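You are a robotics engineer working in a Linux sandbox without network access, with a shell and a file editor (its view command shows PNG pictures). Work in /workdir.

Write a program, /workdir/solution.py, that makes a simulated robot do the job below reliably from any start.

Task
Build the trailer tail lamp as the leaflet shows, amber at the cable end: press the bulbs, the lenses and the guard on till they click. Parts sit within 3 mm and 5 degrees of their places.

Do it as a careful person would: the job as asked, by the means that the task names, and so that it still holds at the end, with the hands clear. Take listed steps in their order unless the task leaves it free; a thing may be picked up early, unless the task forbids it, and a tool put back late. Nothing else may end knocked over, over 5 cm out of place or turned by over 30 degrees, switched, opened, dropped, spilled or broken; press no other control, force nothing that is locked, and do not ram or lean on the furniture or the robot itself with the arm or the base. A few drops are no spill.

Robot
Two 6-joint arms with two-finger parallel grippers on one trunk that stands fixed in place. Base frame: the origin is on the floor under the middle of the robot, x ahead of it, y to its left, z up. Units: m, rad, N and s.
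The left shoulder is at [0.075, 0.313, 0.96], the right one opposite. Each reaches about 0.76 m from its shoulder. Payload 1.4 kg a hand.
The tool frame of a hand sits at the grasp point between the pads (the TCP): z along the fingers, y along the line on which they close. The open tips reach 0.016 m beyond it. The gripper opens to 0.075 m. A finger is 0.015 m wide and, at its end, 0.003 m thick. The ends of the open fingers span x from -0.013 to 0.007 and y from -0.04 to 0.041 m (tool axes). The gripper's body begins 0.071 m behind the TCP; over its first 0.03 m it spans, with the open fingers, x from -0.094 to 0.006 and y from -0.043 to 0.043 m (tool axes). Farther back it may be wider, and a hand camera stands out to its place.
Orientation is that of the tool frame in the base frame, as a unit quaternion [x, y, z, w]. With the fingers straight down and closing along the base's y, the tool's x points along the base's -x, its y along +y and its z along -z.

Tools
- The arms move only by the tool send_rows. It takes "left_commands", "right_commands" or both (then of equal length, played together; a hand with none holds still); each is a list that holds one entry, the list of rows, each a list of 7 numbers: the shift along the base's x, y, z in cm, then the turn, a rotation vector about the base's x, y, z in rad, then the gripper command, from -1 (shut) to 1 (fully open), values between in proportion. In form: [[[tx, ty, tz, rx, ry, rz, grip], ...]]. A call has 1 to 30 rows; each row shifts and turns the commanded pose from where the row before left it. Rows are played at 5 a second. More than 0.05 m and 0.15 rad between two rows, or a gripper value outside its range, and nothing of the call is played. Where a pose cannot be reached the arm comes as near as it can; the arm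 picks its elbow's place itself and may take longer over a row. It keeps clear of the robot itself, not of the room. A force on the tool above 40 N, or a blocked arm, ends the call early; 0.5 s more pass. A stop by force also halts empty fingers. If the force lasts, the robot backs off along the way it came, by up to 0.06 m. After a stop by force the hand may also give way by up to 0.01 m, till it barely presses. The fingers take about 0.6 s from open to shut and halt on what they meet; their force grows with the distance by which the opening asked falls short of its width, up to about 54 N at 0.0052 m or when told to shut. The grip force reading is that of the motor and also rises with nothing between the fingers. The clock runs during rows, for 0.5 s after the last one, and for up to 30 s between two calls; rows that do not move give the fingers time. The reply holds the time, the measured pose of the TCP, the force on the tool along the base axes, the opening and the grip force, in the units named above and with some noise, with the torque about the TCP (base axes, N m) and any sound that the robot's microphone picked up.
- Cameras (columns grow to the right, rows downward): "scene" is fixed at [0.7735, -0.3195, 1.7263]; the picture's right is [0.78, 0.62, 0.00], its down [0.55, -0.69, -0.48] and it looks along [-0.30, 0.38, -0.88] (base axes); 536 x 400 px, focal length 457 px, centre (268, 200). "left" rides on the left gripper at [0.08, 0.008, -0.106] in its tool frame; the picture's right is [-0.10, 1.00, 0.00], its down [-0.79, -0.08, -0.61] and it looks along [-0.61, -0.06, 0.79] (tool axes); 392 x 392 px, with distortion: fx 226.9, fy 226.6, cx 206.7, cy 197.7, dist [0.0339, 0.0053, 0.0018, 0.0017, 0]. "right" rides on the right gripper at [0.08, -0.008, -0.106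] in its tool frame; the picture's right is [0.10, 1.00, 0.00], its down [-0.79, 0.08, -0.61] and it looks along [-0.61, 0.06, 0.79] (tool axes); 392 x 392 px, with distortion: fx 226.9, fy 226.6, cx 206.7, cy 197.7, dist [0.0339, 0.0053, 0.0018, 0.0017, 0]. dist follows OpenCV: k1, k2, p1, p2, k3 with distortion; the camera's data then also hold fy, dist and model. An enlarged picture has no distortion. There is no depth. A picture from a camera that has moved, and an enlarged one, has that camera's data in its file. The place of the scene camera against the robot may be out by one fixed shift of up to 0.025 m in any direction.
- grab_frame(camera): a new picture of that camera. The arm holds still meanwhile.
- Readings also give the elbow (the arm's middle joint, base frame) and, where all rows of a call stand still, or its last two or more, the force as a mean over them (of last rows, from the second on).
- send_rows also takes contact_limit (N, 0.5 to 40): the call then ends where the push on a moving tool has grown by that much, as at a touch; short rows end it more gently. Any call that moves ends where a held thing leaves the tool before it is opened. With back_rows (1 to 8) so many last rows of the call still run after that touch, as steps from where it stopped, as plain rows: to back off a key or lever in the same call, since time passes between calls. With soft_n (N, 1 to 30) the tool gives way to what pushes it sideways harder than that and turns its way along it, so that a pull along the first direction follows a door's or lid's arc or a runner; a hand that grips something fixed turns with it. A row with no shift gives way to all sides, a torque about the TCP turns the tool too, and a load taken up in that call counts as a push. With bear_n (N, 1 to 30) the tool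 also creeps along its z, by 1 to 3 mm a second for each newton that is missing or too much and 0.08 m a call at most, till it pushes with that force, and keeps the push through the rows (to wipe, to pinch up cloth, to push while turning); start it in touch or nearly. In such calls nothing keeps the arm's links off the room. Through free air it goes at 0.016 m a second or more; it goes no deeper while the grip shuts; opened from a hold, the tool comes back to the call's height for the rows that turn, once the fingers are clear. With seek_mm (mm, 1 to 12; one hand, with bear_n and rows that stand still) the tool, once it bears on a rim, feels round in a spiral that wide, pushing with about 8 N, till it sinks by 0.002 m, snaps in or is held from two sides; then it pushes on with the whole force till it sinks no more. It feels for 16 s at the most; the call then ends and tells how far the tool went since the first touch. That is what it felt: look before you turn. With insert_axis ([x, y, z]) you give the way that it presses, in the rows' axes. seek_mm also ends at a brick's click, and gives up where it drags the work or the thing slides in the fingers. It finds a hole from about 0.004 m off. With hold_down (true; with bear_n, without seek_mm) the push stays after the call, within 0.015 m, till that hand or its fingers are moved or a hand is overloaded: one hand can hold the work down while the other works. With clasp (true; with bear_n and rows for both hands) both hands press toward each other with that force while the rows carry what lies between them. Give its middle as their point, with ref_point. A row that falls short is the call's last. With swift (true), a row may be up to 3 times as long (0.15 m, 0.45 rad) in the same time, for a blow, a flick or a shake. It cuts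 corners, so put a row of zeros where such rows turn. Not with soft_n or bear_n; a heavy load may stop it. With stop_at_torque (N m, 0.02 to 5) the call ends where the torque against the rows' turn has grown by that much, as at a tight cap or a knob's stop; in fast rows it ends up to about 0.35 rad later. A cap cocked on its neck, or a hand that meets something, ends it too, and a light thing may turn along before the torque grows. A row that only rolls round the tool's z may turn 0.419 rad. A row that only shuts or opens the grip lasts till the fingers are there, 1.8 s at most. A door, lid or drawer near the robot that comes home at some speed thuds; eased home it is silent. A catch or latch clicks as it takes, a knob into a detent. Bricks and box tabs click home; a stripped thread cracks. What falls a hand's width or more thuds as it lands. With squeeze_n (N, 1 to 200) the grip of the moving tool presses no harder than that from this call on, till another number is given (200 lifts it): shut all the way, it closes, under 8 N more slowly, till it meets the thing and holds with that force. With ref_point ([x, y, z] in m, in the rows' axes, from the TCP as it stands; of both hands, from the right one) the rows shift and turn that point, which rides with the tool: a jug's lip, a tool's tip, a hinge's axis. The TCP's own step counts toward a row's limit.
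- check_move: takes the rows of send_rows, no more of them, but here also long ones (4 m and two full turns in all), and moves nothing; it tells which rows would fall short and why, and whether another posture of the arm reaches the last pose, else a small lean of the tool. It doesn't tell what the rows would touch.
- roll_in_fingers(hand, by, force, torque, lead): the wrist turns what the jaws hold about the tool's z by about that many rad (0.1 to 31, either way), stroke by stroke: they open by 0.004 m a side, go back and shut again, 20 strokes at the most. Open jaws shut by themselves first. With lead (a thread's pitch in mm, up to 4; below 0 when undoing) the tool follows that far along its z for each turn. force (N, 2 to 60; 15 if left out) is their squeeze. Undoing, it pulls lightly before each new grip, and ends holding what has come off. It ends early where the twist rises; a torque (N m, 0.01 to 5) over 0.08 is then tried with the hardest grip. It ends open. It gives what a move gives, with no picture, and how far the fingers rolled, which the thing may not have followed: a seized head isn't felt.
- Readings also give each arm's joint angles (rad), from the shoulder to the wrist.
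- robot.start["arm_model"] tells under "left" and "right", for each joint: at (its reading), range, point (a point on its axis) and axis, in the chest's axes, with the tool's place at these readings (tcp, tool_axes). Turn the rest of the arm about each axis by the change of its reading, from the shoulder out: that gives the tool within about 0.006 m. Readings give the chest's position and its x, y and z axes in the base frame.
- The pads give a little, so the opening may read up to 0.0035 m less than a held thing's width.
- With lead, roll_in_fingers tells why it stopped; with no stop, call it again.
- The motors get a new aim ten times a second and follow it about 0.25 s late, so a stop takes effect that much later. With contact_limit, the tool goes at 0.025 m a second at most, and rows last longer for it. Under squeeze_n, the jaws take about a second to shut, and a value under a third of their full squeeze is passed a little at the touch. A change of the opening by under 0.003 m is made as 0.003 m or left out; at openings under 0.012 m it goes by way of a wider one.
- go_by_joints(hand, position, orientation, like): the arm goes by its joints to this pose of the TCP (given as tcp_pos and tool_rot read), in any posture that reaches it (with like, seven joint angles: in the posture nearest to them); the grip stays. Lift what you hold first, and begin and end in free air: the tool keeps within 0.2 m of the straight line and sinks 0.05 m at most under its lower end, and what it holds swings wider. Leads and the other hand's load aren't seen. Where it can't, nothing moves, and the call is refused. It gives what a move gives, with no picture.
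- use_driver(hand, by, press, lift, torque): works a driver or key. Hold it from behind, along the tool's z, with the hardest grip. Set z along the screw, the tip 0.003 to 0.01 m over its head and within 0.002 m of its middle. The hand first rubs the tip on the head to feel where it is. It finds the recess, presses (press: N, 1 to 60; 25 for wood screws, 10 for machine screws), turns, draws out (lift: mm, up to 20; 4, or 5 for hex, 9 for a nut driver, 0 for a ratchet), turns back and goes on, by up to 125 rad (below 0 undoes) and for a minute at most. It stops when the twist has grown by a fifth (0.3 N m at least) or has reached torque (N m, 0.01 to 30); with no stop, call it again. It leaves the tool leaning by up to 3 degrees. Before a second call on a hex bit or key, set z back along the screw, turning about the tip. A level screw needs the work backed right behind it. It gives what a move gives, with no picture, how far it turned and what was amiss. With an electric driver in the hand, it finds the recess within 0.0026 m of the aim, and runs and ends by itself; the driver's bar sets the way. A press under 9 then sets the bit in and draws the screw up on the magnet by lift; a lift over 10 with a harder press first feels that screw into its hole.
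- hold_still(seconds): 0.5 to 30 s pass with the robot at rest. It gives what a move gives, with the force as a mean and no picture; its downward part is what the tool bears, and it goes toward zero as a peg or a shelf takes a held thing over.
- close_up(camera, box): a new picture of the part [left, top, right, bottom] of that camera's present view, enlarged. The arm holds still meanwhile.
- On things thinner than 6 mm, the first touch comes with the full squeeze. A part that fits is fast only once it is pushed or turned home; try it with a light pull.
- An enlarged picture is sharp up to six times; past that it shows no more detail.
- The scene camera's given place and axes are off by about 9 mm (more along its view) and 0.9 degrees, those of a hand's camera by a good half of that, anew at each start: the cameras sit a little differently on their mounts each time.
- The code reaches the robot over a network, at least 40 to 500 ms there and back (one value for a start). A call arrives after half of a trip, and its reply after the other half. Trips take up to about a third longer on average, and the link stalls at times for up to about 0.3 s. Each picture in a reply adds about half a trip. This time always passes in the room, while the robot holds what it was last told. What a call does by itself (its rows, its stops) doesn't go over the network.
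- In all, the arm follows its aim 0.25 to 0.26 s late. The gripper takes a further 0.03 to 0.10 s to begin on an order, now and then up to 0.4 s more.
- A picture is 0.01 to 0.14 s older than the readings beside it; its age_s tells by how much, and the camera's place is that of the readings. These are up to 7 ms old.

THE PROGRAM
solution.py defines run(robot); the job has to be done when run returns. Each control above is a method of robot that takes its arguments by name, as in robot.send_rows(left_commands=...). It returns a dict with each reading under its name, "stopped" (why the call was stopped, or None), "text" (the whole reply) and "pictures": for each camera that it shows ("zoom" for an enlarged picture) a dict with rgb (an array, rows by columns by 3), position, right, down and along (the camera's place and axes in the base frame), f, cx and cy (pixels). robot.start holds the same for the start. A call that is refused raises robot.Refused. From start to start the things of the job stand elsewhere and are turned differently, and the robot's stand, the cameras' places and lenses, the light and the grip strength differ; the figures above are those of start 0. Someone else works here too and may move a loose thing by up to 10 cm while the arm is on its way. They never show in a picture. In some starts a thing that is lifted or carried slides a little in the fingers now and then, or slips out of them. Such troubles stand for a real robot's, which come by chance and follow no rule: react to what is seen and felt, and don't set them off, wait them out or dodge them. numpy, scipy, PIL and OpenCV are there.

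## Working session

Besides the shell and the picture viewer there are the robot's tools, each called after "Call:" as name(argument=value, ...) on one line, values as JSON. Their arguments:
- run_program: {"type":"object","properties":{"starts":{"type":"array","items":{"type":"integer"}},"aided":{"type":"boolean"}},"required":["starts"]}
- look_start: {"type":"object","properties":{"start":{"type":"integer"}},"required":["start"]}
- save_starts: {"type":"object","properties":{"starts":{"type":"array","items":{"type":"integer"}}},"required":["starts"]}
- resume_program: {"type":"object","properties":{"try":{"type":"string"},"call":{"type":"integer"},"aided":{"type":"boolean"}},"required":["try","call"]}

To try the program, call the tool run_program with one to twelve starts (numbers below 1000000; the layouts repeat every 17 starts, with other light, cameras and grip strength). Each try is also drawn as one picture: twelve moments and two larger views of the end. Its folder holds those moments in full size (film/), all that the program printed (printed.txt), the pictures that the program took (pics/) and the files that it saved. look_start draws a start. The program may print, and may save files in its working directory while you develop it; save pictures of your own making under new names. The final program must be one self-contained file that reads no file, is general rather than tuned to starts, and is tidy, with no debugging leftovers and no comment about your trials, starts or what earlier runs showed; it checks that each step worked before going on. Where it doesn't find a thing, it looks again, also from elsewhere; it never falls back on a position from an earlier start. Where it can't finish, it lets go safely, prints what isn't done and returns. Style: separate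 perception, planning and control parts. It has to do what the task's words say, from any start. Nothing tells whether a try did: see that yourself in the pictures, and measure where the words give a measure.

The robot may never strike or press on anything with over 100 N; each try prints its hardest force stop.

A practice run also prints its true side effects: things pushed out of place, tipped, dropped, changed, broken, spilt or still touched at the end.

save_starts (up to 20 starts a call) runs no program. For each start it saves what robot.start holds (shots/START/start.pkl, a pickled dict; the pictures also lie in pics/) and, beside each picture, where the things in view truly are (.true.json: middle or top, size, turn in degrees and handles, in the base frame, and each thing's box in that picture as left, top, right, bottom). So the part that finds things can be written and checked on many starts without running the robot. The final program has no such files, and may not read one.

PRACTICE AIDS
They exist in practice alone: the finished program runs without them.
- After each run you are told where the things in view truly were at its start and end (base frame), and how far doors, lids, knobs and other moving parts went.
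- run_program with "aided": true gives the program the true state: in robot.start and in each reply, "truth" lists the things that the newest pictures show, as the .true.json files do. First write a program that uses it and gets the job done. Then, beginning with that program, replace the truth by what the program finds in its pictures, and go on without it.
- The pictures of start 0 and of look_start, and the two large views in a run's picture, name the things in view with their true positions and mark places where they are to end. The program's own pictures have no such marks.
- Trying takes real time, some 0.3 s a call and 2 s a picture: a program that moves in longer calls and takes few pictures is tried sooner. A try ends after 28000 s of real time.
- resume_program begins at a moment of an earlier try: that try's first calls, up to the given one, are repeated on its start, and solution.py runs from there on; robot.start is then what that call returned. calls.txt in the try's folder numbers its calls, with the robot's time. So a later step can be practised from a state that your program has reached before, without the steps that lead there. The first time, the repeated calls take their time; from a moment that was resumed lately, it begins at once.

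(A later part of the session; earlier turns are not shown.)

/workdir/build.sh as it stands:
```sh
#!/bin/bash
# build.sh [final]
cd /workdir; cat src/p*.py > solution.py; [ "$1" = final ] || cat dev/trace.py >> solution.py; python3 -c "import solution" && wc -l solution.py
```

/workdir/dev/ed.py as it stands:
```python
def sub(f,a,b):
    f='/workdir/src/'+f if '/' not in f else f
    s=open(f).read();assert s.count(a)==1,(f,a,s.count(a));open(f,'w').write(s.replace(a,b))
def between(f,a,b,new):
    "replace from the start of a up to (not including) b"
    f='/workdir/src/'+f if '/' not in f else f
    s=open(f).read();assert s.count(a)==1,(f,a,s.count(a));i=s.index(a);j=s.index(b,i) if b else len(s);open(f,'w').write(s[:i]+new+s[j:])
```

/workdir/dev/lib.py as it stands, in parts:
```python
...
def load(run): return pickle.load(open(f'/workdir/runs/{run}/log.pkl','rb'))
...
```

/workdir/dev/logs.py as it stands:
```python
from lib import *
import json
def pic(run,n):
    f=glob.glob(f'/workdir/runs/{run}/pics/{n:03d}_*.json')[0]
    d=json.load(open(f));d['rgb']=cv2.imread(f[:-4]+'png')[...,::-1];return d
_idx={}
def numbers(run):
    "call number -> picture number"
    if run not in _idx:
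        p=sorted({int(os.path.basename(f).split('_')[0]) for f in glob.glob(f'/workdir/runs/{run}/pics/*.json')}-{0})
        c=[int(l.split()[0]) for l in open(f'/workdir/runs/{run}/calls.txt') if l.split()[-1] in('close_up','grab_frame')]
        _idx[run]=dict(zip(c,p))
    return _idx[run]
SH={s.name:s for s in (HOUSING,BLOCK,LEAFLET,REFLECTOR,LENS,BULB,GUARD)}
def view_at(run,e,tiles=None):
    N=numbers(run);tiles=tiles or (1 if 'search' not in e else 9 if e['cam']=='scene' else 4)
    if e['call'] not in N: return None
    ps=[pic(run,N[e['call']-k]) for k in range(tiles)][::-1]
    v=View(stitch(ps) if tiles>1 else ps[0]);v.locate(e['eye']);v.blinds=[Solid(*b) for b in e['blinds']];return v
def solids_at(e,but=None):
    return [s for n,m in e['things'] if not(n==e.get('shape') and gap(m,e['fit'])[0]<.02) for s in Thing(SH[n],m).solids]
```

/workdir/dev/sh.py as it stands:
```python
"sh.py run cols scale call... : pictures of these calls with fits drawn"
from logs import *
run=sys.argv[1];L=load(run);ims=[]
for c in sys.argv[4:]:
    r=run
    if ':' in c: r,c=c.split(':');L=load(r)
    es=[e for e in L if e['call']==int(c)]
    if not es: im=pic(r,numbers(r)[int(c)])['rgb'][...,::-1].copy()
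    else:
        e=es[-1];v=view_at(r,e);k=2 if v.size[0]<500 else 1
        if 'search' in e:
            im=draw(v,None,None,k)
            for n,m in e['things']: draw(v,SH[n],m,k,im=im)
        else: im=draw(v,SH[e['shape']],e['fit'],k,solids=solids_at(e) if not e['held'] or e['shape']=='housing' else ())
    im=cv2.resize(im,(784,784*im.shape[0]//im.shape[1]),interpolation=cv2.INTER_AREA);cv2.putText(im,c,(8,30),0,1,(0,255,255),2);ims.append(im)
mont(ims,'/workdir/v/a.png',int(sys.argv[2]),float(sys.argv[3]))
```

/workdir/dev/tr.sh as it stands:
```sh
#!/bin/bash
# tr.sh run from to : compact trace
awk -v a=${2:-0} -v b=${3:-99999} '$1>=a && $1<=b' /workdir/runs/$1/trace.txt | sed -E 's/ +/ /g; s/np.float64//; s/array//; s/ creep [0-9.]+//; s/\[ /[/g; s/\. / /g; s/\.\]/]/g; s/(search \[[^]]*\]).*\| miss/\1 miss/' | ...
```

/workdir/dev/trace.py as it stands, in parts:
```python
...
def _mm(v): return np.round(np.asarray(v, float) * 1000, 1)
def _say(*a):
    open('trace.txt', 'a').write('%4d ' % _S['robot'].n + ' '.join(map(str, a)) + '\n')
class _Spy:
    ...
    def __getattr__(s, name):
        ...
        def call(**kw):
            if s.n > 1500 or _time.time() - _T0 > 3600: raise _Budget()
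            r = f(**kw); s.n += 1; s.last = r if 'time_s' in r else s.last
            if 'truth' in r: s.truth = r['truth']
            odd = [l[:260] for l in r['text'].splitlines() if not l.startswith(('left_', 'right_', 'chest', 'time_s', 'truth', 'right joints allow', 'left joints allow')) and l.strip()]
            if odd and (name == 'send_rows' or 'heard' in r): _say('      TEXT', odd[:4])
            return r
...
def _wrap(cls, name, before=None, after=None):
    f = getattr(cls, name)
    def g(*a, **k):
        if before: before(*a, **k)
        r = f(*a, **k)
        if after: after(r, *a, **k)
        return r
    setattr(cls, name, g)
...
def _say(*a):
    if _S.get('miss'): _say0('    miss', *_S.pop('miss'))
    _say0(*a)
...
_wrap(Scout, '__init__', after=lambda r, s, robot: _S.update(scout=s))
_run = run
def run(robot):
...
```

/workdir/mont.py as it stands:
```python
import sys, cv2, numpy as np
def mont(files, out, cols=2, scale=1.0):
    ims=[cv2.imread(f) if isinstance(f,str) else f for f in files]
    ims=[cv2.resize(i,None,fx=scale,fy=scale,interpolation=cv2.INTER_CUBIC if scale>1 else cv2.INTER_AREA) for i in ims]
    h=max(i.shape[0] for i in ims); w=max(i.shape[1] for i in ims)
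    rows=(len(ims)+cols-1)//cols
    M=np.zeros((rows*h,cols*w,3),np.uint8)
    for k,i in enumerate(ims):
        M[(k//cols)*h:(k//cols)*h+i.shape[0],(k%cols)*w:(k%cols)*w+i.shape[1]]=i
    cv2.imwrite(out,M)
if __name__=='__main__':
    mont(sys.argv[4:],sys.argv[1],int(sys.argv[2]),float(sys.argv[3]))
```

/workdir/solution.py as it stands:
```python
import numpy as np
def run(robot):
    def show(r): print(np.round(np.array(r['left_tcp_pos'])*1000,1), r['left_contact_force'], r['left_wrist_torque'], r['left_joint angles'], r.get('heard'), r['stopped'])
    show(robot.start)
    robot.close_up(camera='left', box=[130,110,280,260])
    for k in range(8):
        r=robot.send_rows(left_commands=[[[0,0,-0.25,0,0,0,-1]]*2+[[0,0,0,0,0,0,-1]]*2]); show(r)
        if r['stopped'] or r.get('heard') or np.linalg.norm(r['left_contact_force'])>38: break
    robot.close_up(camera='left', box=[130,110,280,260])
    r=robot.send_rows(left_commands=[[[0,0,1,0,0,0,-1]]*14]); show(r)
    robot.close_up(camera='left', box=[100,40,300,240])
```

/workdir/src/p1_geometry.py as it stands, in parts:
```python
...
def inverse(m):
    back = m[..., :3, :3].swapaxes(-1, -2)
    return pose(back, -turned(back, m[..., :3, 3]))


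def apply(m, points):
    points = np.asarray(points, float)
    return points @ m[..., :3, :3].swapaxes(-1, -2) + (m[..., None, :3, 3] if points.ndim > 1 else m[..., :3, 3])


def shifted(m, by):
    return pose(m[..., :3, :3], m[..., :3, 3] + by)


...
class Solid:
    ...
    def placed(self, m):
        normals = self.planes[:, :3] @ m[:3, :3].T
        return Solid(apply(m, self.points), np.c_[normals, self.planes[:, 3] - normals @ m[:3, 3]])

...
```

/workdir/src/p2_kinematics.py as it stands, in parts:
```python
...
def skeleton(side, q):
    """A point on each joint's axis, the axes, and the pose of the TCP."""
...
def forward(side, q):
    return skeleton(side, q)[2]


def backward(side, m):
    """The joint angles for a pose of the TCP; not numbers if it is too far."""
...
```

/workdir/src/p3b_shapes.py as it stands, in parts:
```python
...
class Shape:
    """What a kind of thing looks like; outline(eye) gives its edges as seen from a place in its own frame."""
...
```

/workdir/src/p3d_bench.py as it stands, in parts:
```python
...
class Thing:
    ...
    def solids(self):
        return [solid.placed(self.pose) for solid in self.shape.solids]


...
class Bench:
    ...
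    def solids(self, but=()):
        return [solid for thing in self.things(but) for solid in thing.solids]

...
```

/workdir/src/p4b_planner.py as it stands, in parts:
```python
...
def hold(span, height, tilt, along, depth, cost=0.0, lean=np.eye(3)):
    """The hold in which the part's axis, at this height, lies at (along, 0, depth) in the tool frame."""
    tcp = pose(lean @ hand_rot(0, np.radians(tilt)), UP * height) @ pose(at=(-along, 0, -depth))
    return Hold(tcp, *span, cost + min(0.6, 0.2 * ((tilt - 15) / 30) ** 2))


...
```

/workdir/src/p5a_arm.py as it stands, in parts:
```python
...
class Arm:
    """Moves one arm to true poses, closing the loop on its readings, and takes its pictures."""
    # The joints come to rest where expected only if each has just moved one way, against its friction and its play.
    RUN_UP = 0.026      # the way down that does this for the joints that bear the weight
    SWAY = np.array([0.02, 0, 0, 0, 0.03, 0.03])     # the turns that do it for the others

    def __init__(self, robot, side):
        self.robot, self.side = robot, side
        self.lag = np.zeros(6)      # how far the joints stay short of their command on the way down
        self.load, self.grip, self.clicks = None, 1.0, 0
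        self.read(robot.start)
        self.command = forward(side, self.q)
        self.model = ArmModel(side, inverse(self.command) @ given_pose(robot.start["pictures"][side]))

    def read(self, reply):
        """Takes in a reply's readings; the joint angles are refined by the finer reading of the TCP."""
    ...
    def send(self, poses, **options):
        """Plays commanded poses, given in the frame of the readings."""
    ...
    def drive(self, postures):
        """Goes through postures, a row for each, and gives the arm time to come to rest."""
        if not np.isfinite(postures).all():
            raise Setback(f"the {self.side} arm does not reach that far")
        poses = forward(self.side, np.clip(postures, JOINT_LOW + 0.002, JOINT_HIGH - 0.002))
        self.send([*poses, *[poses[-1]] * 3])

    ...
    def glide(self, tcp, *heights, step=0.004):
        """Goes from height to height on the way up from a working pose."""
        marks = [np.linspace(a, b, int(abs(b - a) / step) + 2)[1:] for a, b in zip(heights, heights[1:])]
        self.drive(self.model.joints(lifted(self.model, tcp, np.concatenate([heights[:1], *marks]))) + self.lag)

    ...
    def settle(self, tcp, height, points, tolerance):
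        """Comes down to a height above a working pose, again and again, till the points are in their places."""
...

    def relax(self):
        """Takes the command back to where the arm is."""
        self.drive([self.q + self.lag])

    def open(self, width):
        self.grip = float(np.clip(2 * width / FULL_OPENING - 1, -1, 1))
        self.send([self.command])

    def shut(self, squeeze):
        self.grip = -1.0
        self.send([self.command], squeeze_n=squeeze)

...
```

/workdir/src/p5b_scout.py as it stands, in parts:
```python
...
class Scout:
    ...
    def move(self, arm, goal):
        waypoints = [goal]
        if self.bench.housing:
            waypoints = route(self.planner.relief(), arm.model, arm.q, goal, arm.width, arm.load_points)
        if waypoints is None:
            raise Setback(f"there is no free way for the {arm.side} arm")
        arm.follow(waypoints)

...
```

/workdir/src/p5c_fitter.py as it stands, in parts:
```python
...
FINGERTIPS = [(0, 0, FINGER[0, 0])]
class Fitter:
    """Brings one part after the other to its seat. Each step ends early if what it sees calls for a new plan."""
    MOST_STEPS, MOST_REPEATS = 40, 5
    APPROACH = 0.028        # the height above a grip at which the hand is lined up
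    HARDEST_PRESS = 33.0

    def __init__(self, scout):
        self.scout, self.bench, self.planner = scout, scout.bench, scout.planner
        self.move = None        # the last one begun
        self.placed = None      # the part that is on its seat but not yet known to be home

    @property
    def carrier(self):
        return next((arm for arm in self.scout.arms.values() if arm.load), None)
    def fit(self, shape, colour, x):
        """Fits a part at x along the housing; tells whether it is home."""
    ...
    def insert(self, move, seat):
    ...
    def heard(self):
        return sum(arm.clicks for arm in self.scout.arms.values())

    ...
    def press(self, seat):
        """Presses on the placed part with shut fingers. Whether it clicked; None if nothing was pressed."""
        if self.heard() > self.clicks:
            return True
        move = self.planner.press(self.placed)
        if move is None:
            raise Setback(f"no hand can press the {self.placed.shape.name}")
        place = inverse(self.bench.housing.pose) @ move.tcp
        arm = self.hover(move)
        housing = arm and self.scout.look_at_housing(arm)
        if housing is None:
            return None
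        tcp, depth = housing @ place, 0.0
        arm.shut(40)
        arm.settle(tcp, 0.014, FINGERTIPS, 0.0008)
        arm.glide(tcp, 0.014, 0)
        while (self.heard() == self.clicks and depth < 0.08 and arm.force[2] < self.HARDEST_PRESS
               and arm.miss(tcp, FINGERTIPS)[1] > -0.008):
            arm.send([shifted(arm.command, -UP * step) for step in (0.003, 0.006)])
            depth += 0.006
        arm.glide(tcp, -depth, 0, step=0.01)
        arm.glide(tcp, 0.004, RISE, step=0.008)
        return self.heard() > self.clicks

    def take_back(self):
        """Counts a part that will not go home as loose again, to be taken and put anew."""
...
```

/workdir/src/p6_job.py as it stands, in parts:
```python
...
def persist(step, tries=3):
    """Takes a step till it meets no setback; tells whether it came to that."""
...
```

View /workdir/v/a.png

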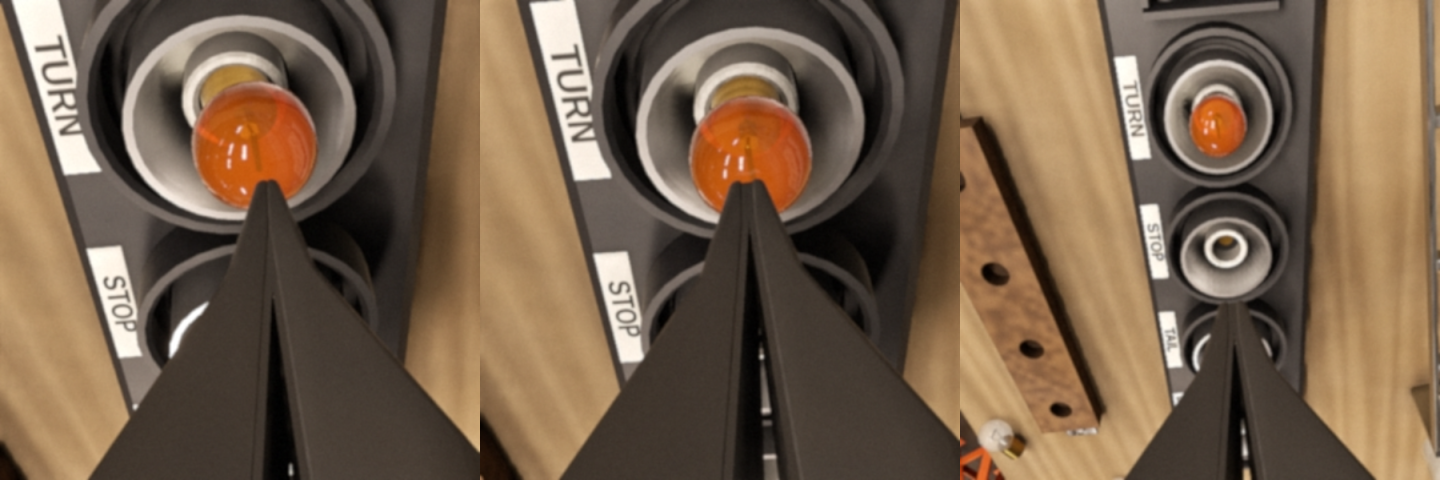

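```bash
cd /workdir && cat src/p*.py > solution.py && cat >> solution.py <<'E'

np.set_printoptions(precision=1, suppress=True, linewidth=200)
def run(robot):
    arm = Arm(robot, 'left'); arm.grip = -1.0
    last = {}
    read = arm.read
    def rd(r): last['r'] = r; read(r)
    arm.read = rd; last['r'] = robot.start
    def jac(q):
        points, axes, tcp = skeleton('left', q)
        return np.r_[np.cross(axes, tcp[:3, 3] - points).T, axes.T], tcp
    def tau():
        r = last['r']; return jac(arm.q)[0].T @ np.r_[r['left_contact_force'], r['left_wrist_torque']]
    def tip(): return apply(forward('left', arm.q), (0, 0, 0.016))
    q0 = arm.q.copy(); c0 = arm.command.copy(); p0 = tip()
    D, T = [], []
    for k in range(7):
        arm.send([shifted(c0, -UP * 0.006 * k)] * 3)
        D.append(backward('left', arm.command) - arm.q); T.append(tau())
        print(k, (tip() - p0) * 1000, arm.force, D[-1] * 1000, T[-1] * 100, (arm.q - q0) * 1000)
    D, T = np.array(D), np.array(T)
    K = np.array([-np.polyfit(D[:, j], T[:, j], 1)[0] for j in range(6)]); print('K', K)
    arm.send([shifted(c0, UP * h) for h in (-0.02, 0, 0.01, 0.02, 0.02, 0.015, 0.01, 0.005, 0, 0, 0, 0)])
    print('back', (tip() - p0) * 1000, arm.force)
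    K = np.array([80, 80, 80, K[3], 10, 10])
    points, axes, tcp = skeleton('left', arm.q)
    lever = np.cross(axes, tip() - points) @ -UP
    for F in range(3, 36, 3):
        arm.send([forward('left', q0 + lever * F / K)] * 3)
        print(F, (tip() - p0) * 1000, arm.force, (arm.q - q0) * 1000, last['r'].get('heard'))
        if F == 15: robot.close_up(camera='left', box=[130,110,280,260])
        if arm.clicks or np.linalg.norm(arm.force) > 34: break
    robot.close_up(camera='left', box=[130,110,280,260])
    arm.send([c0, shifted(c0, UP * 0.05)])
E
```

```text
(no output)
```

Call:
resume_program(try="021_start26", call=257)

```text
start 26: the program crashed; ended at 600 s after 0 calls; force stops 0; side effects: tl bulb0 is still touched; picture: runs/023_start26/film.png
truly, at the start (base frame, m): tail lamp housing middle [0.446, 0.087, 0.757], turned -94.0 degrees; reflector middle [0.32, 0.251, 0.751], turned -35.0 degrees; reflector middle [0.602, 0.324, 0.751], turned -48.0 degrees; reflector middle [0.461, 0.396, 0.751], turned -17.0 degrees; reflector middle [0.525, 0.321, 0.751], turned -82.0 degrees; amber bulb middle [0.262, 0.012, 0.75], turned -110.0 degrees; amber lens middle [0.428, -0.269, 0.763], turned 174.0 degrees; clear bulb middle [0.246, 0.159, 0.75], turned -169.0 degrees; red lens middle [0.574, -0.367, 0.763], turned -102.0 degrees; clear bulb middle [0.33, -0.13, 0.75], turned -126.0 degrees; red lens middle [0.454, -0.182, 0.763], turned -7.0 degrees; clear bulb middle [0.257, -0.046, 0.75], turned -132.0 degrees; white lens middle [0.608, -0.118, 0.763], turned -36.0 degrees; stone guard middle [0.567, 0.097, 0.771], turned -82.0 degrees
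truly, at the end (base frame, m): tail lamp housing middle [0.446, 0.087, 0.757], turned -94.0 degrees; reflector middle [0.452, 0.169, 0.769], turned -99.0 degrees; reflector middle [0.437, -0.034, 0.769], turned -135.0 degrees; reflector middle [0.447, 0.101, 0.769], turned -42.0 degrees; reflector middle [0.442, 0.034, 0.769], turned 135.0 degrees; amber bulb middle [0.452, 0.169, 0.779], turned 88.0 degrees; amber lens middle [0.428, -0.269, 0.763], turned 174.0 degrees; clear bulb middle [0.246, 0.159, 0.75], turned -169.0 degrees; red lens middle [0.574, -0.367, 0.763], turned -102.0 degrees; clear bulb middle [0.33, -0.13, 0.75], turned -126.0 degrees; red lens middle [0.454, -0.182, 0.763], turned -7.0 degrees; clear bulb middle [0.257, -0.046, 0.75], turned -132.0 degrees; stone guard middle [0.567, 0.097, 0.771], turned -82.0 degrees; leaflet middle [0.791, 0.061, 0.873], turned -90.0 degrees
Traceback (most recent call last):
  File "solution.py", line 1941, in run
    arm = Arm(robot, 'left'); arm.grip = -1.0
  File "solution.py", line 1400, in __init__
    self.model = ArmModel(side, inverse(self.command) @ given_pose(robot.start["pictures"][side]))
                                                                   ~~~~~~~~~~~~~~~~~~~~~~~^^^^^^
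KeyError: 'left'
```

```bash
cd /workdir && python3 - <<'E'
s=open('solution.py').read()
s=s.replace("    arm = Arm(robot, 'left'); arm.grip = -1.0\n","    robot.start['pictures'] = robot.grab_frame(camera='left')['pictures']\n    arm = Arm(robot, 'left'); arm.grip = -1.0\n")
open('solution.py','w').write(s)
E
```

```text
(no output)
```

Call:
resume_program(try="021_start26", call=257)

```text
start 26: the program ran to its end; ended at 621 s after 18 calls; force stops 0; side effects: none; picture: runs/024_start26/film.png
truly, at the start (base frame, m): tail lamp housing middle [0.446, 0.087, 0.757], turned -94.0 degrees; reflector middle [0.32, 0.251, 0.751], turned -35.0 degrees; reflector middle [0.602, 0.324, 0.751], turned -48.0 degrees; reflector middle [0.461, 0.396, 0.751], turned -17.0 degrees; reflector middle [0.525, 0.321, 0.751], turned -82.0 degrees; amber bulb middle [0.262, 0.012, 0.75], turned -110.0 degrees; amber lens middle [0.428, -0.269, 0.763], turned 174.0 degrees; clear bulb middle [0.246, 0.159, 0.75], turned -169.0 degrees; red lens middle [0.574, -0.367, 0.763], turned -102.0 degrees; clear bulb middle [0.33, -0.13, 0.75], turned -126.0 degrees; red lens middle [0.454, -0.182, 0.763], turned -7.0 degrees; clear bulb middle [0.257, -0.046, 0.75], turned -132.0 degrees; white lens middle [0.608, -0.118, 0.763], turned -36.0 degrees; stone guard middle [0.567, 0.097, 0.771], turned -82.0 degrees
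truly, at the end (base frame, m): tail lamp housing middle [0.446, 0.087, 0.757], turned -94.0 degrees; reflector middle [0.453, 0.169, 0.769], turned -99.0 degrees; reflector middle [0.437, -0.034, 0.769], turned -135.0 degrees; reflector middle [0.447, 0.101, 0.769], turned -42.0 degrees; reflector middle [0.442, 0.034, 0.769], turned 135.0 degrees; amber bulb middle [0.452, 0.169, 0.778], turned 89.0 degrees; amber lens middle [0.428, -0.269, 0.763], turned 174.0 degrees; clear bulb middle [0.246, 0.159, 0.75], turned -169.0 degrees; red lens middle [0.574, -0.367, 0.763], turned -102.0 degrees; red lens middle [0.454, -0.182, 0.763], turned -7.0 degrees; clear bulb middle [0.257, -0.046, 0.75], turned -132.0 degrees; white lens middle [0.608, -0.118, 0.763], turned -36.0 degrees; stone guard middle [0.567, 0.097, 0.771], turned -82.0 degrees; leaflet middle [0.791, 0.061, 0.873], turned -90.0 degrees
0 [ 0.  -0.   0.1] [ 3.2 -0.7  4.9] [ 0.   0.2  0.  -0.1  0.   0. ] [   9.5 -233.4 -214.2  -68.3  -18.2   19.1] [-0.  -0.2 -0.   0.1 -0.  -0. ]
1 [ 0.5  0.2 -0.5] [ 3.7 -1.6  8. ] [  0.8   8.8   8.4 -15.8   3.6   0.4] [ -19.3 -372.1 -315.5  -89.9   -9.7   21.9] [-0.8  0.9  0.6 -2.9 -3.6 -0.4]
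2 [ 1.4  0.3 -0.8] [ 1.6  0.  10.4] [ -0.1  18.1  16.8 -30.3   4.4   1.9] [  12.5 -424.1 -275.1  -20.   -27.7   14.3] [ 0.1  1.7  0.8 -7.1 -4.4 -1.9]
3 [ 3.   0.  -1.2] [ 2.3 -1.4 12.6] [  1.7  28.8  22.4 -39.1  10.3   5.7] [ -30.5 -529.1 -365.8  -48.1  -19.    15.3] [ -1.7   1.5   3.1 -16.6 -10.3  -5.7]
4 [ 4.  -0.  -1.6] [ 0.  -0.8 14.5] [  1.1  39.   28.8 -51.3  11.2   9.1] [ -38.8 -576.2 -332.9    4.3  -15.1    6.6] [ -1.1   2.1   4.  -22.6 -11.2  -9.1]
5 [ 4.  -0.3 -1.8] [-0.9  0.7 15.8] [  1.9  50.   34.9 -67.6  11.8  12.3] [  12.7 -601.8 -308.    44.6  -37.4   -2.4] [ -1.9   2.3   4.6 -24.2 -11.8 -12.3]
6 [ 4.1 -0.1 -2.1] [-1.7 -0.6 19.5] [  4.   60.8  40.5 -83.4  17.9  15.5] [ -54.7 -754.6 -392.    43.   -23.9    0.8] [ -4.    3.    5.2 -26.1 -17.9 -15.5]
K [135.7  75.9  31.1  16.7   5.1  14.3]
back [0.7 0.6 0.1] [-0.3 -0.7  3.8]
3 [ 0.8  0.1 -0.4] [ 1.7 -0.7  8. ] [ -4.8   0.6   1.9  -7.5 -13.7 -13.4] None
6 [ 0.2 -0.4 -1. ] [-0.9 -0.2  9.9] [ -5.5   1.8   2.4  -8.  -11.9 -15.9] None
9 [ 0.4  0.4 -1.2] [-1.8  0.6 13.7] [ -3.9   2.9   1.5  -6.6 -12.3 -12.2] None
12 [ 0.4  0.4 -1.5] [-2.5  0.6 15.8] [ -3.6   3.5   1.4  -7.1 -12.  -13.8] None
15 [ 1.   0.5 -2.2] [-0.3  0.5 19.3] [ -2.8   5.2   1.5 -10.  -11.9 -13.5] None
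18 [ 0.6  0.4 -3.2] [-3.4  1.1 21.8] [ -3.3   8.7  -0.   -8.7 -11.6 -13.1] snap
```

```bash
cd /workdir && cat src/p*.py > solution.py && cat >> solution.py <<'E'

import pickle
np.set_printoptions(precision=1, suppress=True, linewidth=200)
def run(robot):
    robot.start['pictures'] = robot.grab_frame(camera='left')['pictures']
    arm = Arm(robot, 'left'); arm.grip = -1.0
    last = {}
    read = arm.read
    def rd(r): last['r'] = r; read(r)
    arm.read = rd; last['r'] = robot.start
    def tip(): return apply(forward('left', arm.q), (0, 0, 0.016))
    q0 = arm.q.copy(); c0 = arm.command.copy(); p0 = tip()
    K = np.array([80, 80, 80, 15, 10, 10])
    points, axes, tcp = skeleton('left', arm.q)
    lever = np.cross(axes, tip() - points)
    log = []
    def go(F, extra=0):
        arm.send([forward('left', q0 + lever @ F / K + extra)] * 14)
        r = last['r']; log.append((backward('left', arm.command), arm.q.copy(), r['left_contact_force'], r['left_wrist_torque']))
        print(F, (tip() - p0) * 1000, arm.force, (arm.q - q0) * 1000, r.get('heard'))
    for F in range(0, 24, 3): go(-UP * F)
    print(last['r']['text'])
    for j, a in enumerate((0.012, 0.012, 0.012, 0.04, 0.05, 0.05)):
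        for s in (1, 0, -1, 0): go(-UP * 18, np.eye(6)[j] * a * s)
    for F in range(15, -1, -3): go(-UP * F)
    pickle.dump(log, open('k.pkl', 'wb'))
    arm.send([c0, shifted(c0, UP * 0.05)])
E
```

```text
(no output)
```

Call:
resume_program(try="021_start26", call=257)

```text
start 26: the program ran to its end; ended at 731 s after 40 calls; force stops 0; side effects: none; picture: runs/025_start26/film.png
truly, at the start (base frame, m): tail lamp housing middle [0.446, 0.087, 0.757], turned -94.0 degrees; reflector middle [0.32, 0.251, 0.751], turned -35.0 degrees; reflector middle [0.602, 0.324, 0.751], turned -48.0 degrees; reflector middle [0.461, 0.396, 0.751], turned -17.0 degrees; reflector middle [0.525, 0.321, 0.751], turned -82.0 degrees; amber bulb middle [0.262, 0.012, 0.75], turned -110.0 degrees; amber lens middle [0.428, -0.269, 0.763], turned 174.0 degrees; clear bulb middle [0.246, 0.159, 0.75], turned -169.0 degrees; red lens middle [0.574, -0.367, 0.763], turned -102.0 degrees; clear bulb middle [0.33, -0.13, 0.75], turned -126.0 degrees; red lens middle [0.454, -0.182, 0.763], turned -7.0 degrees; clear bulb middle [0.257, -0.046, 0.75], turned -132.0 degrees; white lens middle [0.608, -0.118, 0.763], turned -36.0 degrees; stone guard middle [0.567, 0.097, 0.771], turned -82.0 degrees
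truly, at the end (base frame, m): tail lamp housing middle [0.447, 0.087, 0.757], turned -94.0 degrees; reflector middle [0.453, 0.169, 0.769], turned -100.0 degrees; reflector middle [0.438, -0.034, 0.769], turned -135.0 degrees; reflector middle [0.448, 0.101, 0.769], turned -42.0 degrees; reflector middle [0.442, 0.034, 0.769], turned 135.0 degrees; amber bulb middle [0.453, 0.169, 0.778], turned 89.0 degrees; amber lens middle [0.428, -0.269, 0.763], turned 174.0 degrees; clear bulb middle [0.246, 0.159, 0.75], turned -169.0 degrees; red lens middle [0.574, -0.367, 0.763], turned -102.0 degrees; red lens middle [0.454, -0.182, 0.763], turned -7.0 degrees; clear bulb middle [0.257, -0.046, 0.75], turned -132.0 degrees; white lens middle [0.608, -0.118, 0.763], turned -36.0 degrees; stone guard middle [0.567, 0.097, 0.771], turned -82.0 degrees; leaflet middle [0.791, 0.061, 0.873], turned -90.0 degrees
9.1] None
[ -0.  -0. -18.] [-1.2  0.5 -3.2] [-0.9 -0.6 21.4] [-3.7  9.6 -1.9  0.4 -9.  -8.4] None
[ -0.  -0. -18.] [-1.3  0.8 -3.5] [-0.7  0.7 24.4] [-3.2 11.4 -3.6  2.6 -9.1 -8.7] None
[ -0.  -0. -18.] [-1.   0.6 -3.2] [-0.6 -0.6 23. ] [-3.2 10.9 -4.1  2.2 -8.7 -8.8] None
[ -0.  -0. -18.] [-1.   0.4 -3. ] [ 1.2 -0.4 21.3] [-3.8  8.1 -0.2 -1.8 -9.2 -9.1] None
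[ -0.  -0. -18.] [-1.   0.5 -3.2] [ 0.  -0.7 21.5] [-3.6  8.5  0.1 -2.2 -9.4 -9. ] None
[ -0.  -0. -18.] [-1.4  0.8 -3.3] [ 1.1 -0.8 23.2] [-3.1  9.9 -1.9  1.6 -8.7 -8.7] None
[ -0.  -0. -18.] [-0.8  0.8 -3.2] [-0.6 -0.9 22.6] [ -3.2  12.8  -7.3   5.2 -10.3  -8.7] None
[ -0.  -0. -18.] [-0.7  0.6 -3. ] [-2.3 -0.1 20.8] [ -3.8  15.2 -12.3   9.8 -10.5  -9. ] None
[ -0.  -0. -18.] [-1.1  0.4 -3. ] [ 1.6 -0.1 21.8] [ -4.5  14.3 -10.5   8.9 -10.4  -9.2] None
[ -0.  -0. -18.] [-3.5  0.5 -4.2] [ 3.7 -1.6 21.1] [ -6.3  13.3  -3.2   8.4 -10.1  -9.4] None
[ -0.  -0. -18.] [-1.   0.3 -3.2] [-0.4  0.2 23.2] [ -4.5  13.8  -8.8   6.6 -10.   -9.3] None
[ -0.  -0. -18.] [-0.7 -0.4 -3.3] [-3.7  1.6 22.8] [ -5.9  11.9  -5.4   0.7 -10.7 -11.1] None
[ -0.  -0. -18.] [-0.9  0.2 -3.2] [-1.8  1.  21.8] [ -5.   12.   -5.6   2.5 -10.9 -10.7] None
[ -0.  -0. -18.] [-1.3 -1.  -3.1] [-0.5 -0.2 22.6] [ -5.8  11.2  -5.5   2.5  -6.5 -11.1] None
[ -0.  -0. -18.] [-1.  -0.3 -3.1] [ 0.   0.1 22.8] [ -5.   10.4  -3.6   0.5  -8.6 -10.7] None
[ -0.  -0. -18.] [-0.7  1.6 -3.3] [ 1.  -1.2 21.2] [-11.4  10.2  -0.   -3.  -32.9 -15.6] None
[ -0.  -0. -18.] [-0.5  1.  -3.2] [-2.6  0.5 23. ] [-11.   10.5  -1.3  -3.3 -29.7 -15.5] None
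[ -0.  -0. -18.] [-0.4  1.1 -3.3] [-1.8 -1.4 22.8] [-10.7  11.3  -2.5   3.5 -27.6  18.7] None
[ -0.  -0. -18.] [-0.4  1.1 -3.3] [-2.7  0.2 20.8] [ -9.4  11.7  -3.4   2.5 -25.4   6.8] None
[ -0.  -0. -18.] [-0.5  1.1 -3.3] [-1.9  0.7 21.9] [ -9.1  13.7  -6.8  -2.  -28.1 -43.5] None
[ -0.  -0. -18.] [-0.4  1.1 -3.3] [ 1.1 -1.3 22.2] [ -9.3  13.8  -6.9   0.4 -27.6 -26.5] None
[ -0.  -0. -15.] [ 0.   1.3 -3. ] [-1.2 -1.5 19.1] [ -8.8  13.1  -7.    0.1 -27.8 -24. ] None
[ -0.  -0. -12.] [ 0.1  1.  -2.5] [ 1.3 -1.2 16.4] [ -6.2  11.2  -6.6   0.5 -20.7 -19.5] None
[-0. -0. -9.] [ 0.3  1.1 -2.1] [ 2.1 -0.4 14.5] [ -6.   10.   -6.4   0.7 -20.6 -18.2] None
[-0. -0. -6.] [ 0.8  1.1 -1.9] [ 2.8 -1.4 11.6] [ -5.5   9.5  -6.3  -0.9 -20.6 -17.5] None
[-0. -0. -3.] [ 1.   1.1 -1.6] [ 3.2 -2.5  7.6] [ -5.5   7.6  -4.3  -2.7 -20.9 -15.7] None
[-0. -0. -0.] [ 1.3  1.2 -1.3] [-0.5 -0.6  5.5] [ -5.1   3.2   2.   -9.5 -21.3 -14. ] None
```

```bash
cd /workdir && head -32 runs/025_start26/printed.txt | cut -c1-200; cd dev; python3 - <<'E'
from lib import *
L=pickle.load(open('/workdir/runs/025_start26/k.pkl','rb'))
D=np.array([c-q for c,q,_,_ in L]);F=np.array([np.r_[f,t] for _,_,f,t in L])
Js=[]
for _,q,_,_ in L:
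    p,a,t=skeleton('left',q);Js.append(np.r_[np.cross(a,t[:3,3]-p).T,a.T])
Js=np.array(Js)
np.set_printoptions(precision=2)
def pred(x): return -np.linalg.solve(Js.swapaxes(1,2),(D*x[:6]+x[6:12])[...,None])[...,0]
r=least_squares(lambda x:((pred(x)-F)/[1,1,1,.04,.04,.04]).ravel(),np.r_[80,80,80,15,10,10,np.zeros(6)])
print(r.x, np.sqrt(np.diag(np.linalg.inv(r.jac.T@r.jac))), (pred(r.x)-F).std(0))
print(np.c_[pred(r.x),F][::2])
E
```

```text
[-0. -0. -0.] [ 0.  -0.   0.1] [ 3.2 -0.7  4.9] [-0.  -0.2 -0.   0.1 -0.  -0. ] None
[-0. -0. -3.] [-0.1 -0.  -0.5] [ 4.9 -1.9  8.3] [-0.6 -0.6  3.3 -4.8 -1.6 -5.6] None
[-0. -0. -6.] [ 0.2  0.1 -1. ] [ 2.7 -1.1 12.1] [-0.1  0.4  3.6 -6.8 -1.2 -5.4] None
[-0. -0. -9.] [-0.3  0.2 -1.3] [-4.3  1.1 13.1] [ 0.4  1.6  3.  -4.8  0.1 -5.1] None
[ -0.  -0. -12.] [-0.6  0.1 -1.8] [-1.9  0.2 15.9] [ 0.3  2.4  3.5 -5.   0.9 -5.2] None
[ -0.  -0. -15.] [-1.5 -0.5 -2.8] [-2.8  1.7 18.1] [-1.7  8.9 -3.2  2.8  1.5 -5.9] snap
[ -0.  -0. -18.] [-1.9 -0.7 -3. ] [ 0.7 -0.9 21.5] [-2.4  8.7 -1.8  2.1  1.3 -6.1] None
[ -0.  -0. -21.] [-1.9 -0.7 -3.3] [-2.9  0.6 24. ] [-3.5 10.5 -3.7  3.8 -1.1 -5.9] None
time_s: 627.7
left_tcp_pos: [0.4515, 0.1648, 0.8118]
left_tool_rot: [0.736, 0.674, -0.051, 0.03]
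left_contact_force: [-2.9, 0.6, 24.0]
left_mean force: [-2.81, 1.16, 24.59]
left_wrist_torque: [-0.06, -0.03, -0.09]
left_width: 0.0
left_grip_force: 14.5
left_joint angles: [0.386, 0.717, 0.0, 1.513, 0.901, 1.454, -1.272]
left_elbow: [0.2389, 0.227, 1.1589]
right_tcp_pos: [0.1171, -0.5531, 1.0304]
right_tool_rot: [0.623, 0.773, -0.079, 0.094]
right_contact_force: [1.8, -2.3, 0.8]
right_mean force: [1.64, -2.28, 0.81]
right_wrist_torque: [-0.04, 0.04, -0.04]
right_width: 0.0588
right_grip_force: 0.0
right_joint angles: [-1.346, -0.089, 0.0, 1.695, 1.29, 1.58, 0.01]
right_elbow: [0.0587, -0.297, 1.2229]
left joints allow a turn about the tool's z of: [0.698, -3.491]
chest position: [-0.0003, -0.0002, 0.9599]
chest axes: [[1.0, 0.0, 0.0004], [0.0, 1.0, 0.0001], [-0.0004, -0.0001, 1.0]]
[ -0.  -0. -18.] [-1.   1.4 -3.1] [-2.8 -0.2 21.7] [ 1.8 10.3 -4.1  3.9 -1.1 -5.5] None
[ -0.  -0. -18.] [-1.8 -0.9 -3.1] [ 1.3 -0.3 22.3] [-5.5  9.8 -2.8  1.9 -4.6 -9.1] None
[24.76 14.27 10.59  0.83  2.33  6.31  0.04  6.59  3.69 -0.21  0.31 -0.05] [5.29 0.92 0.79 0.45 0.43 0.84 0.07 0.09 0.08 0.04 0.03 0.01] [2.15 0.94 4.5  0.04 0.09 0.03]
[[ 0.03  0.09 16.89 -0.04  0.11 -0.07  3.2  -0.7   4.9   0.02  0.08 -0.05]
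 [-0.57  0.21 17.78 -0.08 -0.04 -0.04  2.7  -1.1  12.1  -0.04  0.05  0.02]
 [-0.79  0.32 18.7  -0.1  -0.12 -0.05 -1.9   0.2  15.9  -0.03 -0.02 -0.06]
 [-0.5   0.03 19.59 -0.04 -0.08 -0.04  0.7  -0.9  21.5  -0.03  0.03 -0.04]
 [-0.42 -0.48 19.58  0.05 -0.05 -0.04 -2.8  -0.2  21.7  -0.01 -0.03 -0.02]
 [-0.17  0.23 19.56 -0.08 -0.01 -0.01 -2.9   2.2  22.4  -0.03  0.   -0.04]
 [-0.83  0.06 19.82 -0.08 -0.16 -0.03 -0.7   0.7  24.4  -0.04  0.    0.  ]
 [-0.11 -0.27 19.3   0.02  0.03 -0.01  1.2  -0.4  21.3   0.02  0.04 -0.03]
 [ 0.31 -0.37 19.75  0.03  0.11 -0.01  1.1  -0.8  23.2   0.    0.02  0.  ]
 [-0.24 -0.2  19.37 -0.01 -0.03 -0.02 -2.3  -0.1  20.8   0.01  0.    0.  ]
 [-0.29 -0.35 19.41 -0.   -0.09 -0.01  3.7  -1.6  21.1  -0.05 -0.08 -0.06]
 [-0.1  -0.42 19.65  0.05  0.06 -0.   -3.7   1.6  22.8  -0.04  0.08 -0.03]
 [-0.23 -0.38 19.56  0.14 -0.05 -0.   -0.5  -0.2  22.6   0.14 -0.11 -0.04]
 [-0.77 -0.59 19.52 -0.08 -0.08  0.02  1.   -1.2  21.2  -0.06  0.07  0.01]
 [-0.61 -0.86 19.54  0.08 -0.07  0.12 -1.8  -1.4  22.8   0.06 -0.18  0.12]
 [ 0.03 -0.42 19.51  0.03  0.05 -0.1  -1.9   0.7  21.9   0.05 -0.02 -0.14]
 [ 0.02 -0.88 19.05  0.11  0.07  0.09 -1.2  -1.5  19.1   0.1  -0.07  0.09]
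 [ 0.26 -0.69 18.16  0.09  0.14  0.05  2.1  -0.4  14.5   0.09  0.01  0.07]
 [ 0.37 -0.66 17.23  0.09  0.19  0.04  3.2  -2.5   7.6   0.09  0.08  0.09]]
```

```bash
cd /workdir && python3 - <<'E'
import sys; sys.path.insert(0,'dev')
from ed import *
sub('p5a_arm.py','''the turns that do it for the others
''','''the turns that do it for the others
    STIFFNESS = np.array([80, 80, 80, 15, 10, 10])  # of the joints, in N m per rad
    HARDEST_PUSH = 35.0
''')
sub('p5a_arm.py','''    def relax(self):''','''    def push(self, tcp, point):
        """Pushes straight down with a point that rides with the hand, ever harder till there is a click; then eases off.

        A command that just went deeper would also push sideways, so each joint is given its share of the force.
        """
        start, clicks, force = backward(self.side, self.command), self.clicks, np.zeros(3)
        joints, axes, read = skeleton(self.side, self.q)
        shares = np.cross(axes, apply(read, point) - joints) / self.STIFFNESS[:, None]
        while self.clicks == clicks and np.linalg.norm(self.force) < self.HARDEST_PUSH and force[2] > -40:
            drift = apply(self.tcp, point) - apply(tcp, point)
            if drift[2] < -0.012 or np.hypot(*drift[:2]) > 0.007:
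                break
            force -= np.r_[np.clip(400 * drift[:2], -1, 1), 2.5]
            self.drive([start + shares @ force])
        self.drive(start + np.outer(np.linspace(1, 0, 6), shares @ force))

    def relax(self):''')
sub('p5c_fitter.py','''    HARDEST_PRESS = 33.0
''','')
between('p5c_fitter.py','        tcp, depth = housing @ place, 0.0','        return self.heard() > self.clicks\n\n    def take_back','''        tcp = housing @ place
        arm.shut(40)
        arm.settle(tcp, 0.014, FINGERTIPS, 0.0008)
        arm.glide(tcp, 0.014, -0.003, step=0.003)
        arm.push(tcp, apply(inverse(move.hold.tcp), UP * self.placed.shape.TOP))
        arm.glide(tcp, 0, RISE, step=0.008)
''')
sub('p5c_fitter.py','''arm.push(tcp, apply(inverse(move.hold.tcp), UP * self.placed.shape.TOP))''','''arm.push(tcp, apply(inverse(move.hold.tcp), UP * self.placed.shape.solids[-1].high[2]))''')
s=open('dev/trace.py').read()
a=s.index('_run = run')
s=s[:a]+'''_read = Arm.read
def _rd(a, r):
    _read(a, r)
    if _S.get('pushing'): _S['pushing'][1].append('%s(%.0f,%.0f,%.0f)' % (','.join('%.1f' % v for v in _mm(apply(a.tcp, _S['pushing'][0][1]) - apply(*_S['pushing'][0]))), *a.force))
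Arm.read = _rd
_wrap(Arm, 'push', lambda a, tcp, p: _S.update(pushing=((tcp, p), [])), lambda r, *a: _say('    push', *_S.pop('pushing')[1]))
import os as _os, io as _io, base64 as _b64, zlib as _zlib
_NAMED = {k: v for k, v in globals().items() if isinstance(v, Shape) or isinstance(v, type) and v.__module__ == Shape.__module__}
class _P(_pickle.Pickler):
    def persistent_id(s, o): return 'robot' if o is _S['robot'] else next((k for k, v in _NAMED.items() if v is o), None)
class _U(_pickle.Unpickler):
    def persistent_load(s, k): return _S['robot'] if k == 'robot' else _NAMED[k]
def _checkpoint(fitter, *a):
    _os.makedirs('ck', exist_ok=True); f = _io.BytesIO(); r = _S['robot']
    start = dict(r.start, pictures={k: dict(p, rgb=0 * p['rgb']) for k, p in r.start['pictures'].items()})
    _P(f).dump((fitter, start, r.n)); open('ck/%d' % r.n, 'wb').write(_b64.b64encode(_zlib.compress(f.getvalue())))
for _n in ('fetch', 'deliver', 'press', 'inspect', 'take_back'): _wrap(Fitter, _n, _checkpoint)
_CK = None
def _resume(robot):
    fitter, robot.start, robot.n = _U(_io.BytesIO(_zlib.decompress(_b64.b64decode(_CK)))).load(); _S['scout'] = fitter.scout
    to_do = [(shape, colour, x) for shape, parts in STEPS for colour, x in parts][len(fitter.bench.fitted) - (fitter.placed is not None):][:_PARTS]
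    while to_do and fitter.fit(*to_do[0]): to_do.pop(0)
    persist(fitter.finish); print('left', len(to_do))
_run = run
def run(robot):
    _S['robot'] = _Spy(robot)
    try: (_resume if _CK else _run)(_S['robot'])
    except _Budget: print('BUDGET')
    finally:
        _say('END t=%d cpu=%d' % (_S['robot'].last['time_s'], _time.process_time())); _pickle.dump(_LOG, open('log.pkl', 'wb'))
'''
s=s.replace('s.n > 1500 or _time.time() - _T0 > 3600','s.n > 1800 or _time.time() - _T0 > 9000')
open('dev/trace.py','w').write(s)
open('build.sh','w').write('''#!/bin/bash
# build.sh [final | RUN CALL [PARTS]]
cd /workdir; cat src/p*.py > solution.py; [ "$1" = final ] || cat dev/trace.py >> solution.py
[ -n "$2" ] && printf '_CK = "%s"; _PARTS = %s\\n' "$(cat runs/$1/ck/$2)" ${3:-99} >> solution.py
python3 -c "import solution" && wc -l solution.py
''')
E
./build.sh; cat dev/t35.py; W=250 dev/tr.sh 021_start25 0 140 | grep -v "fit housing"
```

```text
2059 solution.py
"hand mosaics: what is found of the true things in view"
from logs import *
from layouts import layout
import lib
run=sys.argv[1];lo,hi=map(int,sys.argv[2:4]);Lay=layout(int(run.split('start')[1])%17);H=true_housing(Lay)
_bf=best_fit
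def best_fit(view,shape,*a,**k):
    f=_bf(view,shape,*a,**k);CAND.append((shape,f));return f
lib.best_fit=best_fit;ims=[]
for e in load(run):
    if 'search' not in e or e['cam']=='scene' or not lo<=e['call']<=hi: continue
    v=view_at(run,e);CAND=[];B=Bench();B.move_housing(e['things'][0][1]);T=B.housing.pose@inverse(H)
    B.loose=[Thing(SH[n],m) for n,m in e['things'] if n in('leaflet','guard')]
    B.search(v,e['search'],.3,[]);out=[]
    for sh in (BLOCK,LENS,REFLECTOR,BULB):
        c=sorted([f for x,f in CAND if x is sh],key=lambda f:-f.quality)
        if sh is BLOCK: out.append('blo '+' '.join('%.2f'%f.quality for f in c[:1]));continue
        P=[apply(T,t['centre']) for t in thing(Lay,sh.name)];o=[]
        for p in P:
            near=[f for f in c if flat_distance(p,apply(f.pose,sh.middle))<.02];c=[f for f in c if not any(f is g for g in near)]
            if v.shows(p[None],border=20)[0] and flat_distance(p,e['search'])<.3: o.append('%.2f'%near[0].quality if near else '--')
        out.append(sh.name[:3]+' '+' '.join(o)+(' (%.2f)'%c[0].quality if c else ''))
    print(e['call'],e['search'][:2],' | '.join(out));ims.append(v.rgb[...,::-1].copy())
mont(ims[:int(sys.argv[4])],'/workdir/v/a.png',4,.5)
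 13 find_housing ('1.09', ([373.3, 204.5, 730.9]), (-90.0)) cpu 2
 13 search [373 204 760] miss ['reflector', 'block', 'bulbamber', 'bulbclear'] cpu 7
 13 CALIBRATE left
 19 find_housing ('1.05', ([369.3, 226.3, 743.8]), (-88.5)) cpu 1
 41 model 11 11 [-0 1 10 -55 -20 16 8 6 6 -17 -17 -1 1 -20 -5 -8 5 2 5 -5 -1]
 46 search [344 676 760] miss ['reflector', 'block', 'bulbamber', 'bulbclear'] cpu 1
 51 search [739 640 760] miss ['reflector', 'block', 'bulbamber', 'bulbclear'] cpu 1
 57 search [500 362 760] miss ['reflector', 'block', 'bulbamber', 'bulbclear'] cpu 1
 64 search [222 -153 760] miss ['reflector', 'block', 'bulbamber', 'bulbclear'] cpu 1
 70 search [539 121 760] miss ['reflector', 'block', 'bulbamber', 'bulbclear'] cpu 1
 70 CALIBRATE right
 78 find_housing None cpu 1
 83 find_housing None cpu 1
 88 find_housing ('1.10', ([367.3, 232.2, 764.7]), (-88.4)) cpu 1
 109 model 8 11 [-0 24 -7 76 1 38 -4 -4 -0 8 -18 3 -2 -3 -0 2 -1 -2 -3 2 1]
 116 search [302 -519 760] miss ['reflector', 'block', 'bulbamber', 'bulbclear'] cpu 1
 121 search [500 -239 760] miss ['reflector', 'block', 'bulbamber', 'bulbclear'] cpu 1
 126 search [579 -639 760] miss ['reflector', 'block', 'bulbamber', 'bulbclear'] cpu 1
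 132 search [498 480 760] miss ['reflector', 'block', 'bulbamber', 'bulbclear'] cpu 1
 139 search [539 -39 760] miss ['reflector', 'block', 'bulbamber', 'bulbclear'] cpu 1
```

```bash
cd /workdir/dev && export OMP_NUM_THREADS=1 && cat t34.py && python3 sh.py 021_start25 3 0.66 13 57 70 64 132 19
```

```text
"scene mosaics: qualities of true and false candidates"
from logs import *
import collections
R=collections.defaultdict(list)
KEY=dict(leaflet='leaflet',guard='guard',lens='lens',reflector='reflector',bulb='bulb')
def judge(shape,m,truth,T):
    if shape.name not in KEY: return None
    c=[apply(T,t['centre']) for t in thing(truth,shape.name)]
    if shape is LEAFLET: return None
    return min(flat_distance(p,apply(m,shape.middle)) for p in c)<.022
_bf=best_fit
def best_fit(view,shape,*a,**k):
    f=_bf(view,shape,*a,**k);CAND.append((shape,f));return f
import lib;lib.best_fit=best_fit
for s in map(int,sys.argv[1:]):
    d=survey_data(s);v=View(stitch(d['tiles']));CAND=[];H=true_housing(d['layout'])
    fit=find_housing(v,(.45,0),.55)
    print(s,'housing',['%.2f%s'%(f.quality,'*' if gap(f.pose,H)[1]<.2 and flat_distance(f.pose[:3,3],H[:3,3])<.045 else '') for _,f in sorted(CAND,key=lambda c:-c[1].quality)[:5]])
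    B=Bench();B.move_housing(fit.pose);v.locate(B.housing.pose@inverse(fit.pose)@v.pose);CAND=[]
    B.search(v,B.housing.middle,.62,[]);T=B.housing.pose@inverse(H)
    for sh in (LEAFLET,BLOCK,GUARD,LENS,REFLECTOR,BULB):
        c=sorted([f for x,f in CAND if x is sh],key=lambda f:-f.quality);keep=[]
        for f in c:
            if all(flat_distance(f.pose[:3,3],g.pose[:3,3])>.02 for g in keep): keep.append(f)
        print('   ',sh.name[:4],' '.join('%.2f%s'%(f.quality,{True:'*',False:'',None:'?'}[judge(sh,f.pose,d['layout'],T)]) for f in keep[:6 if sh.size<.1 else 2]),end='')
    print()
```

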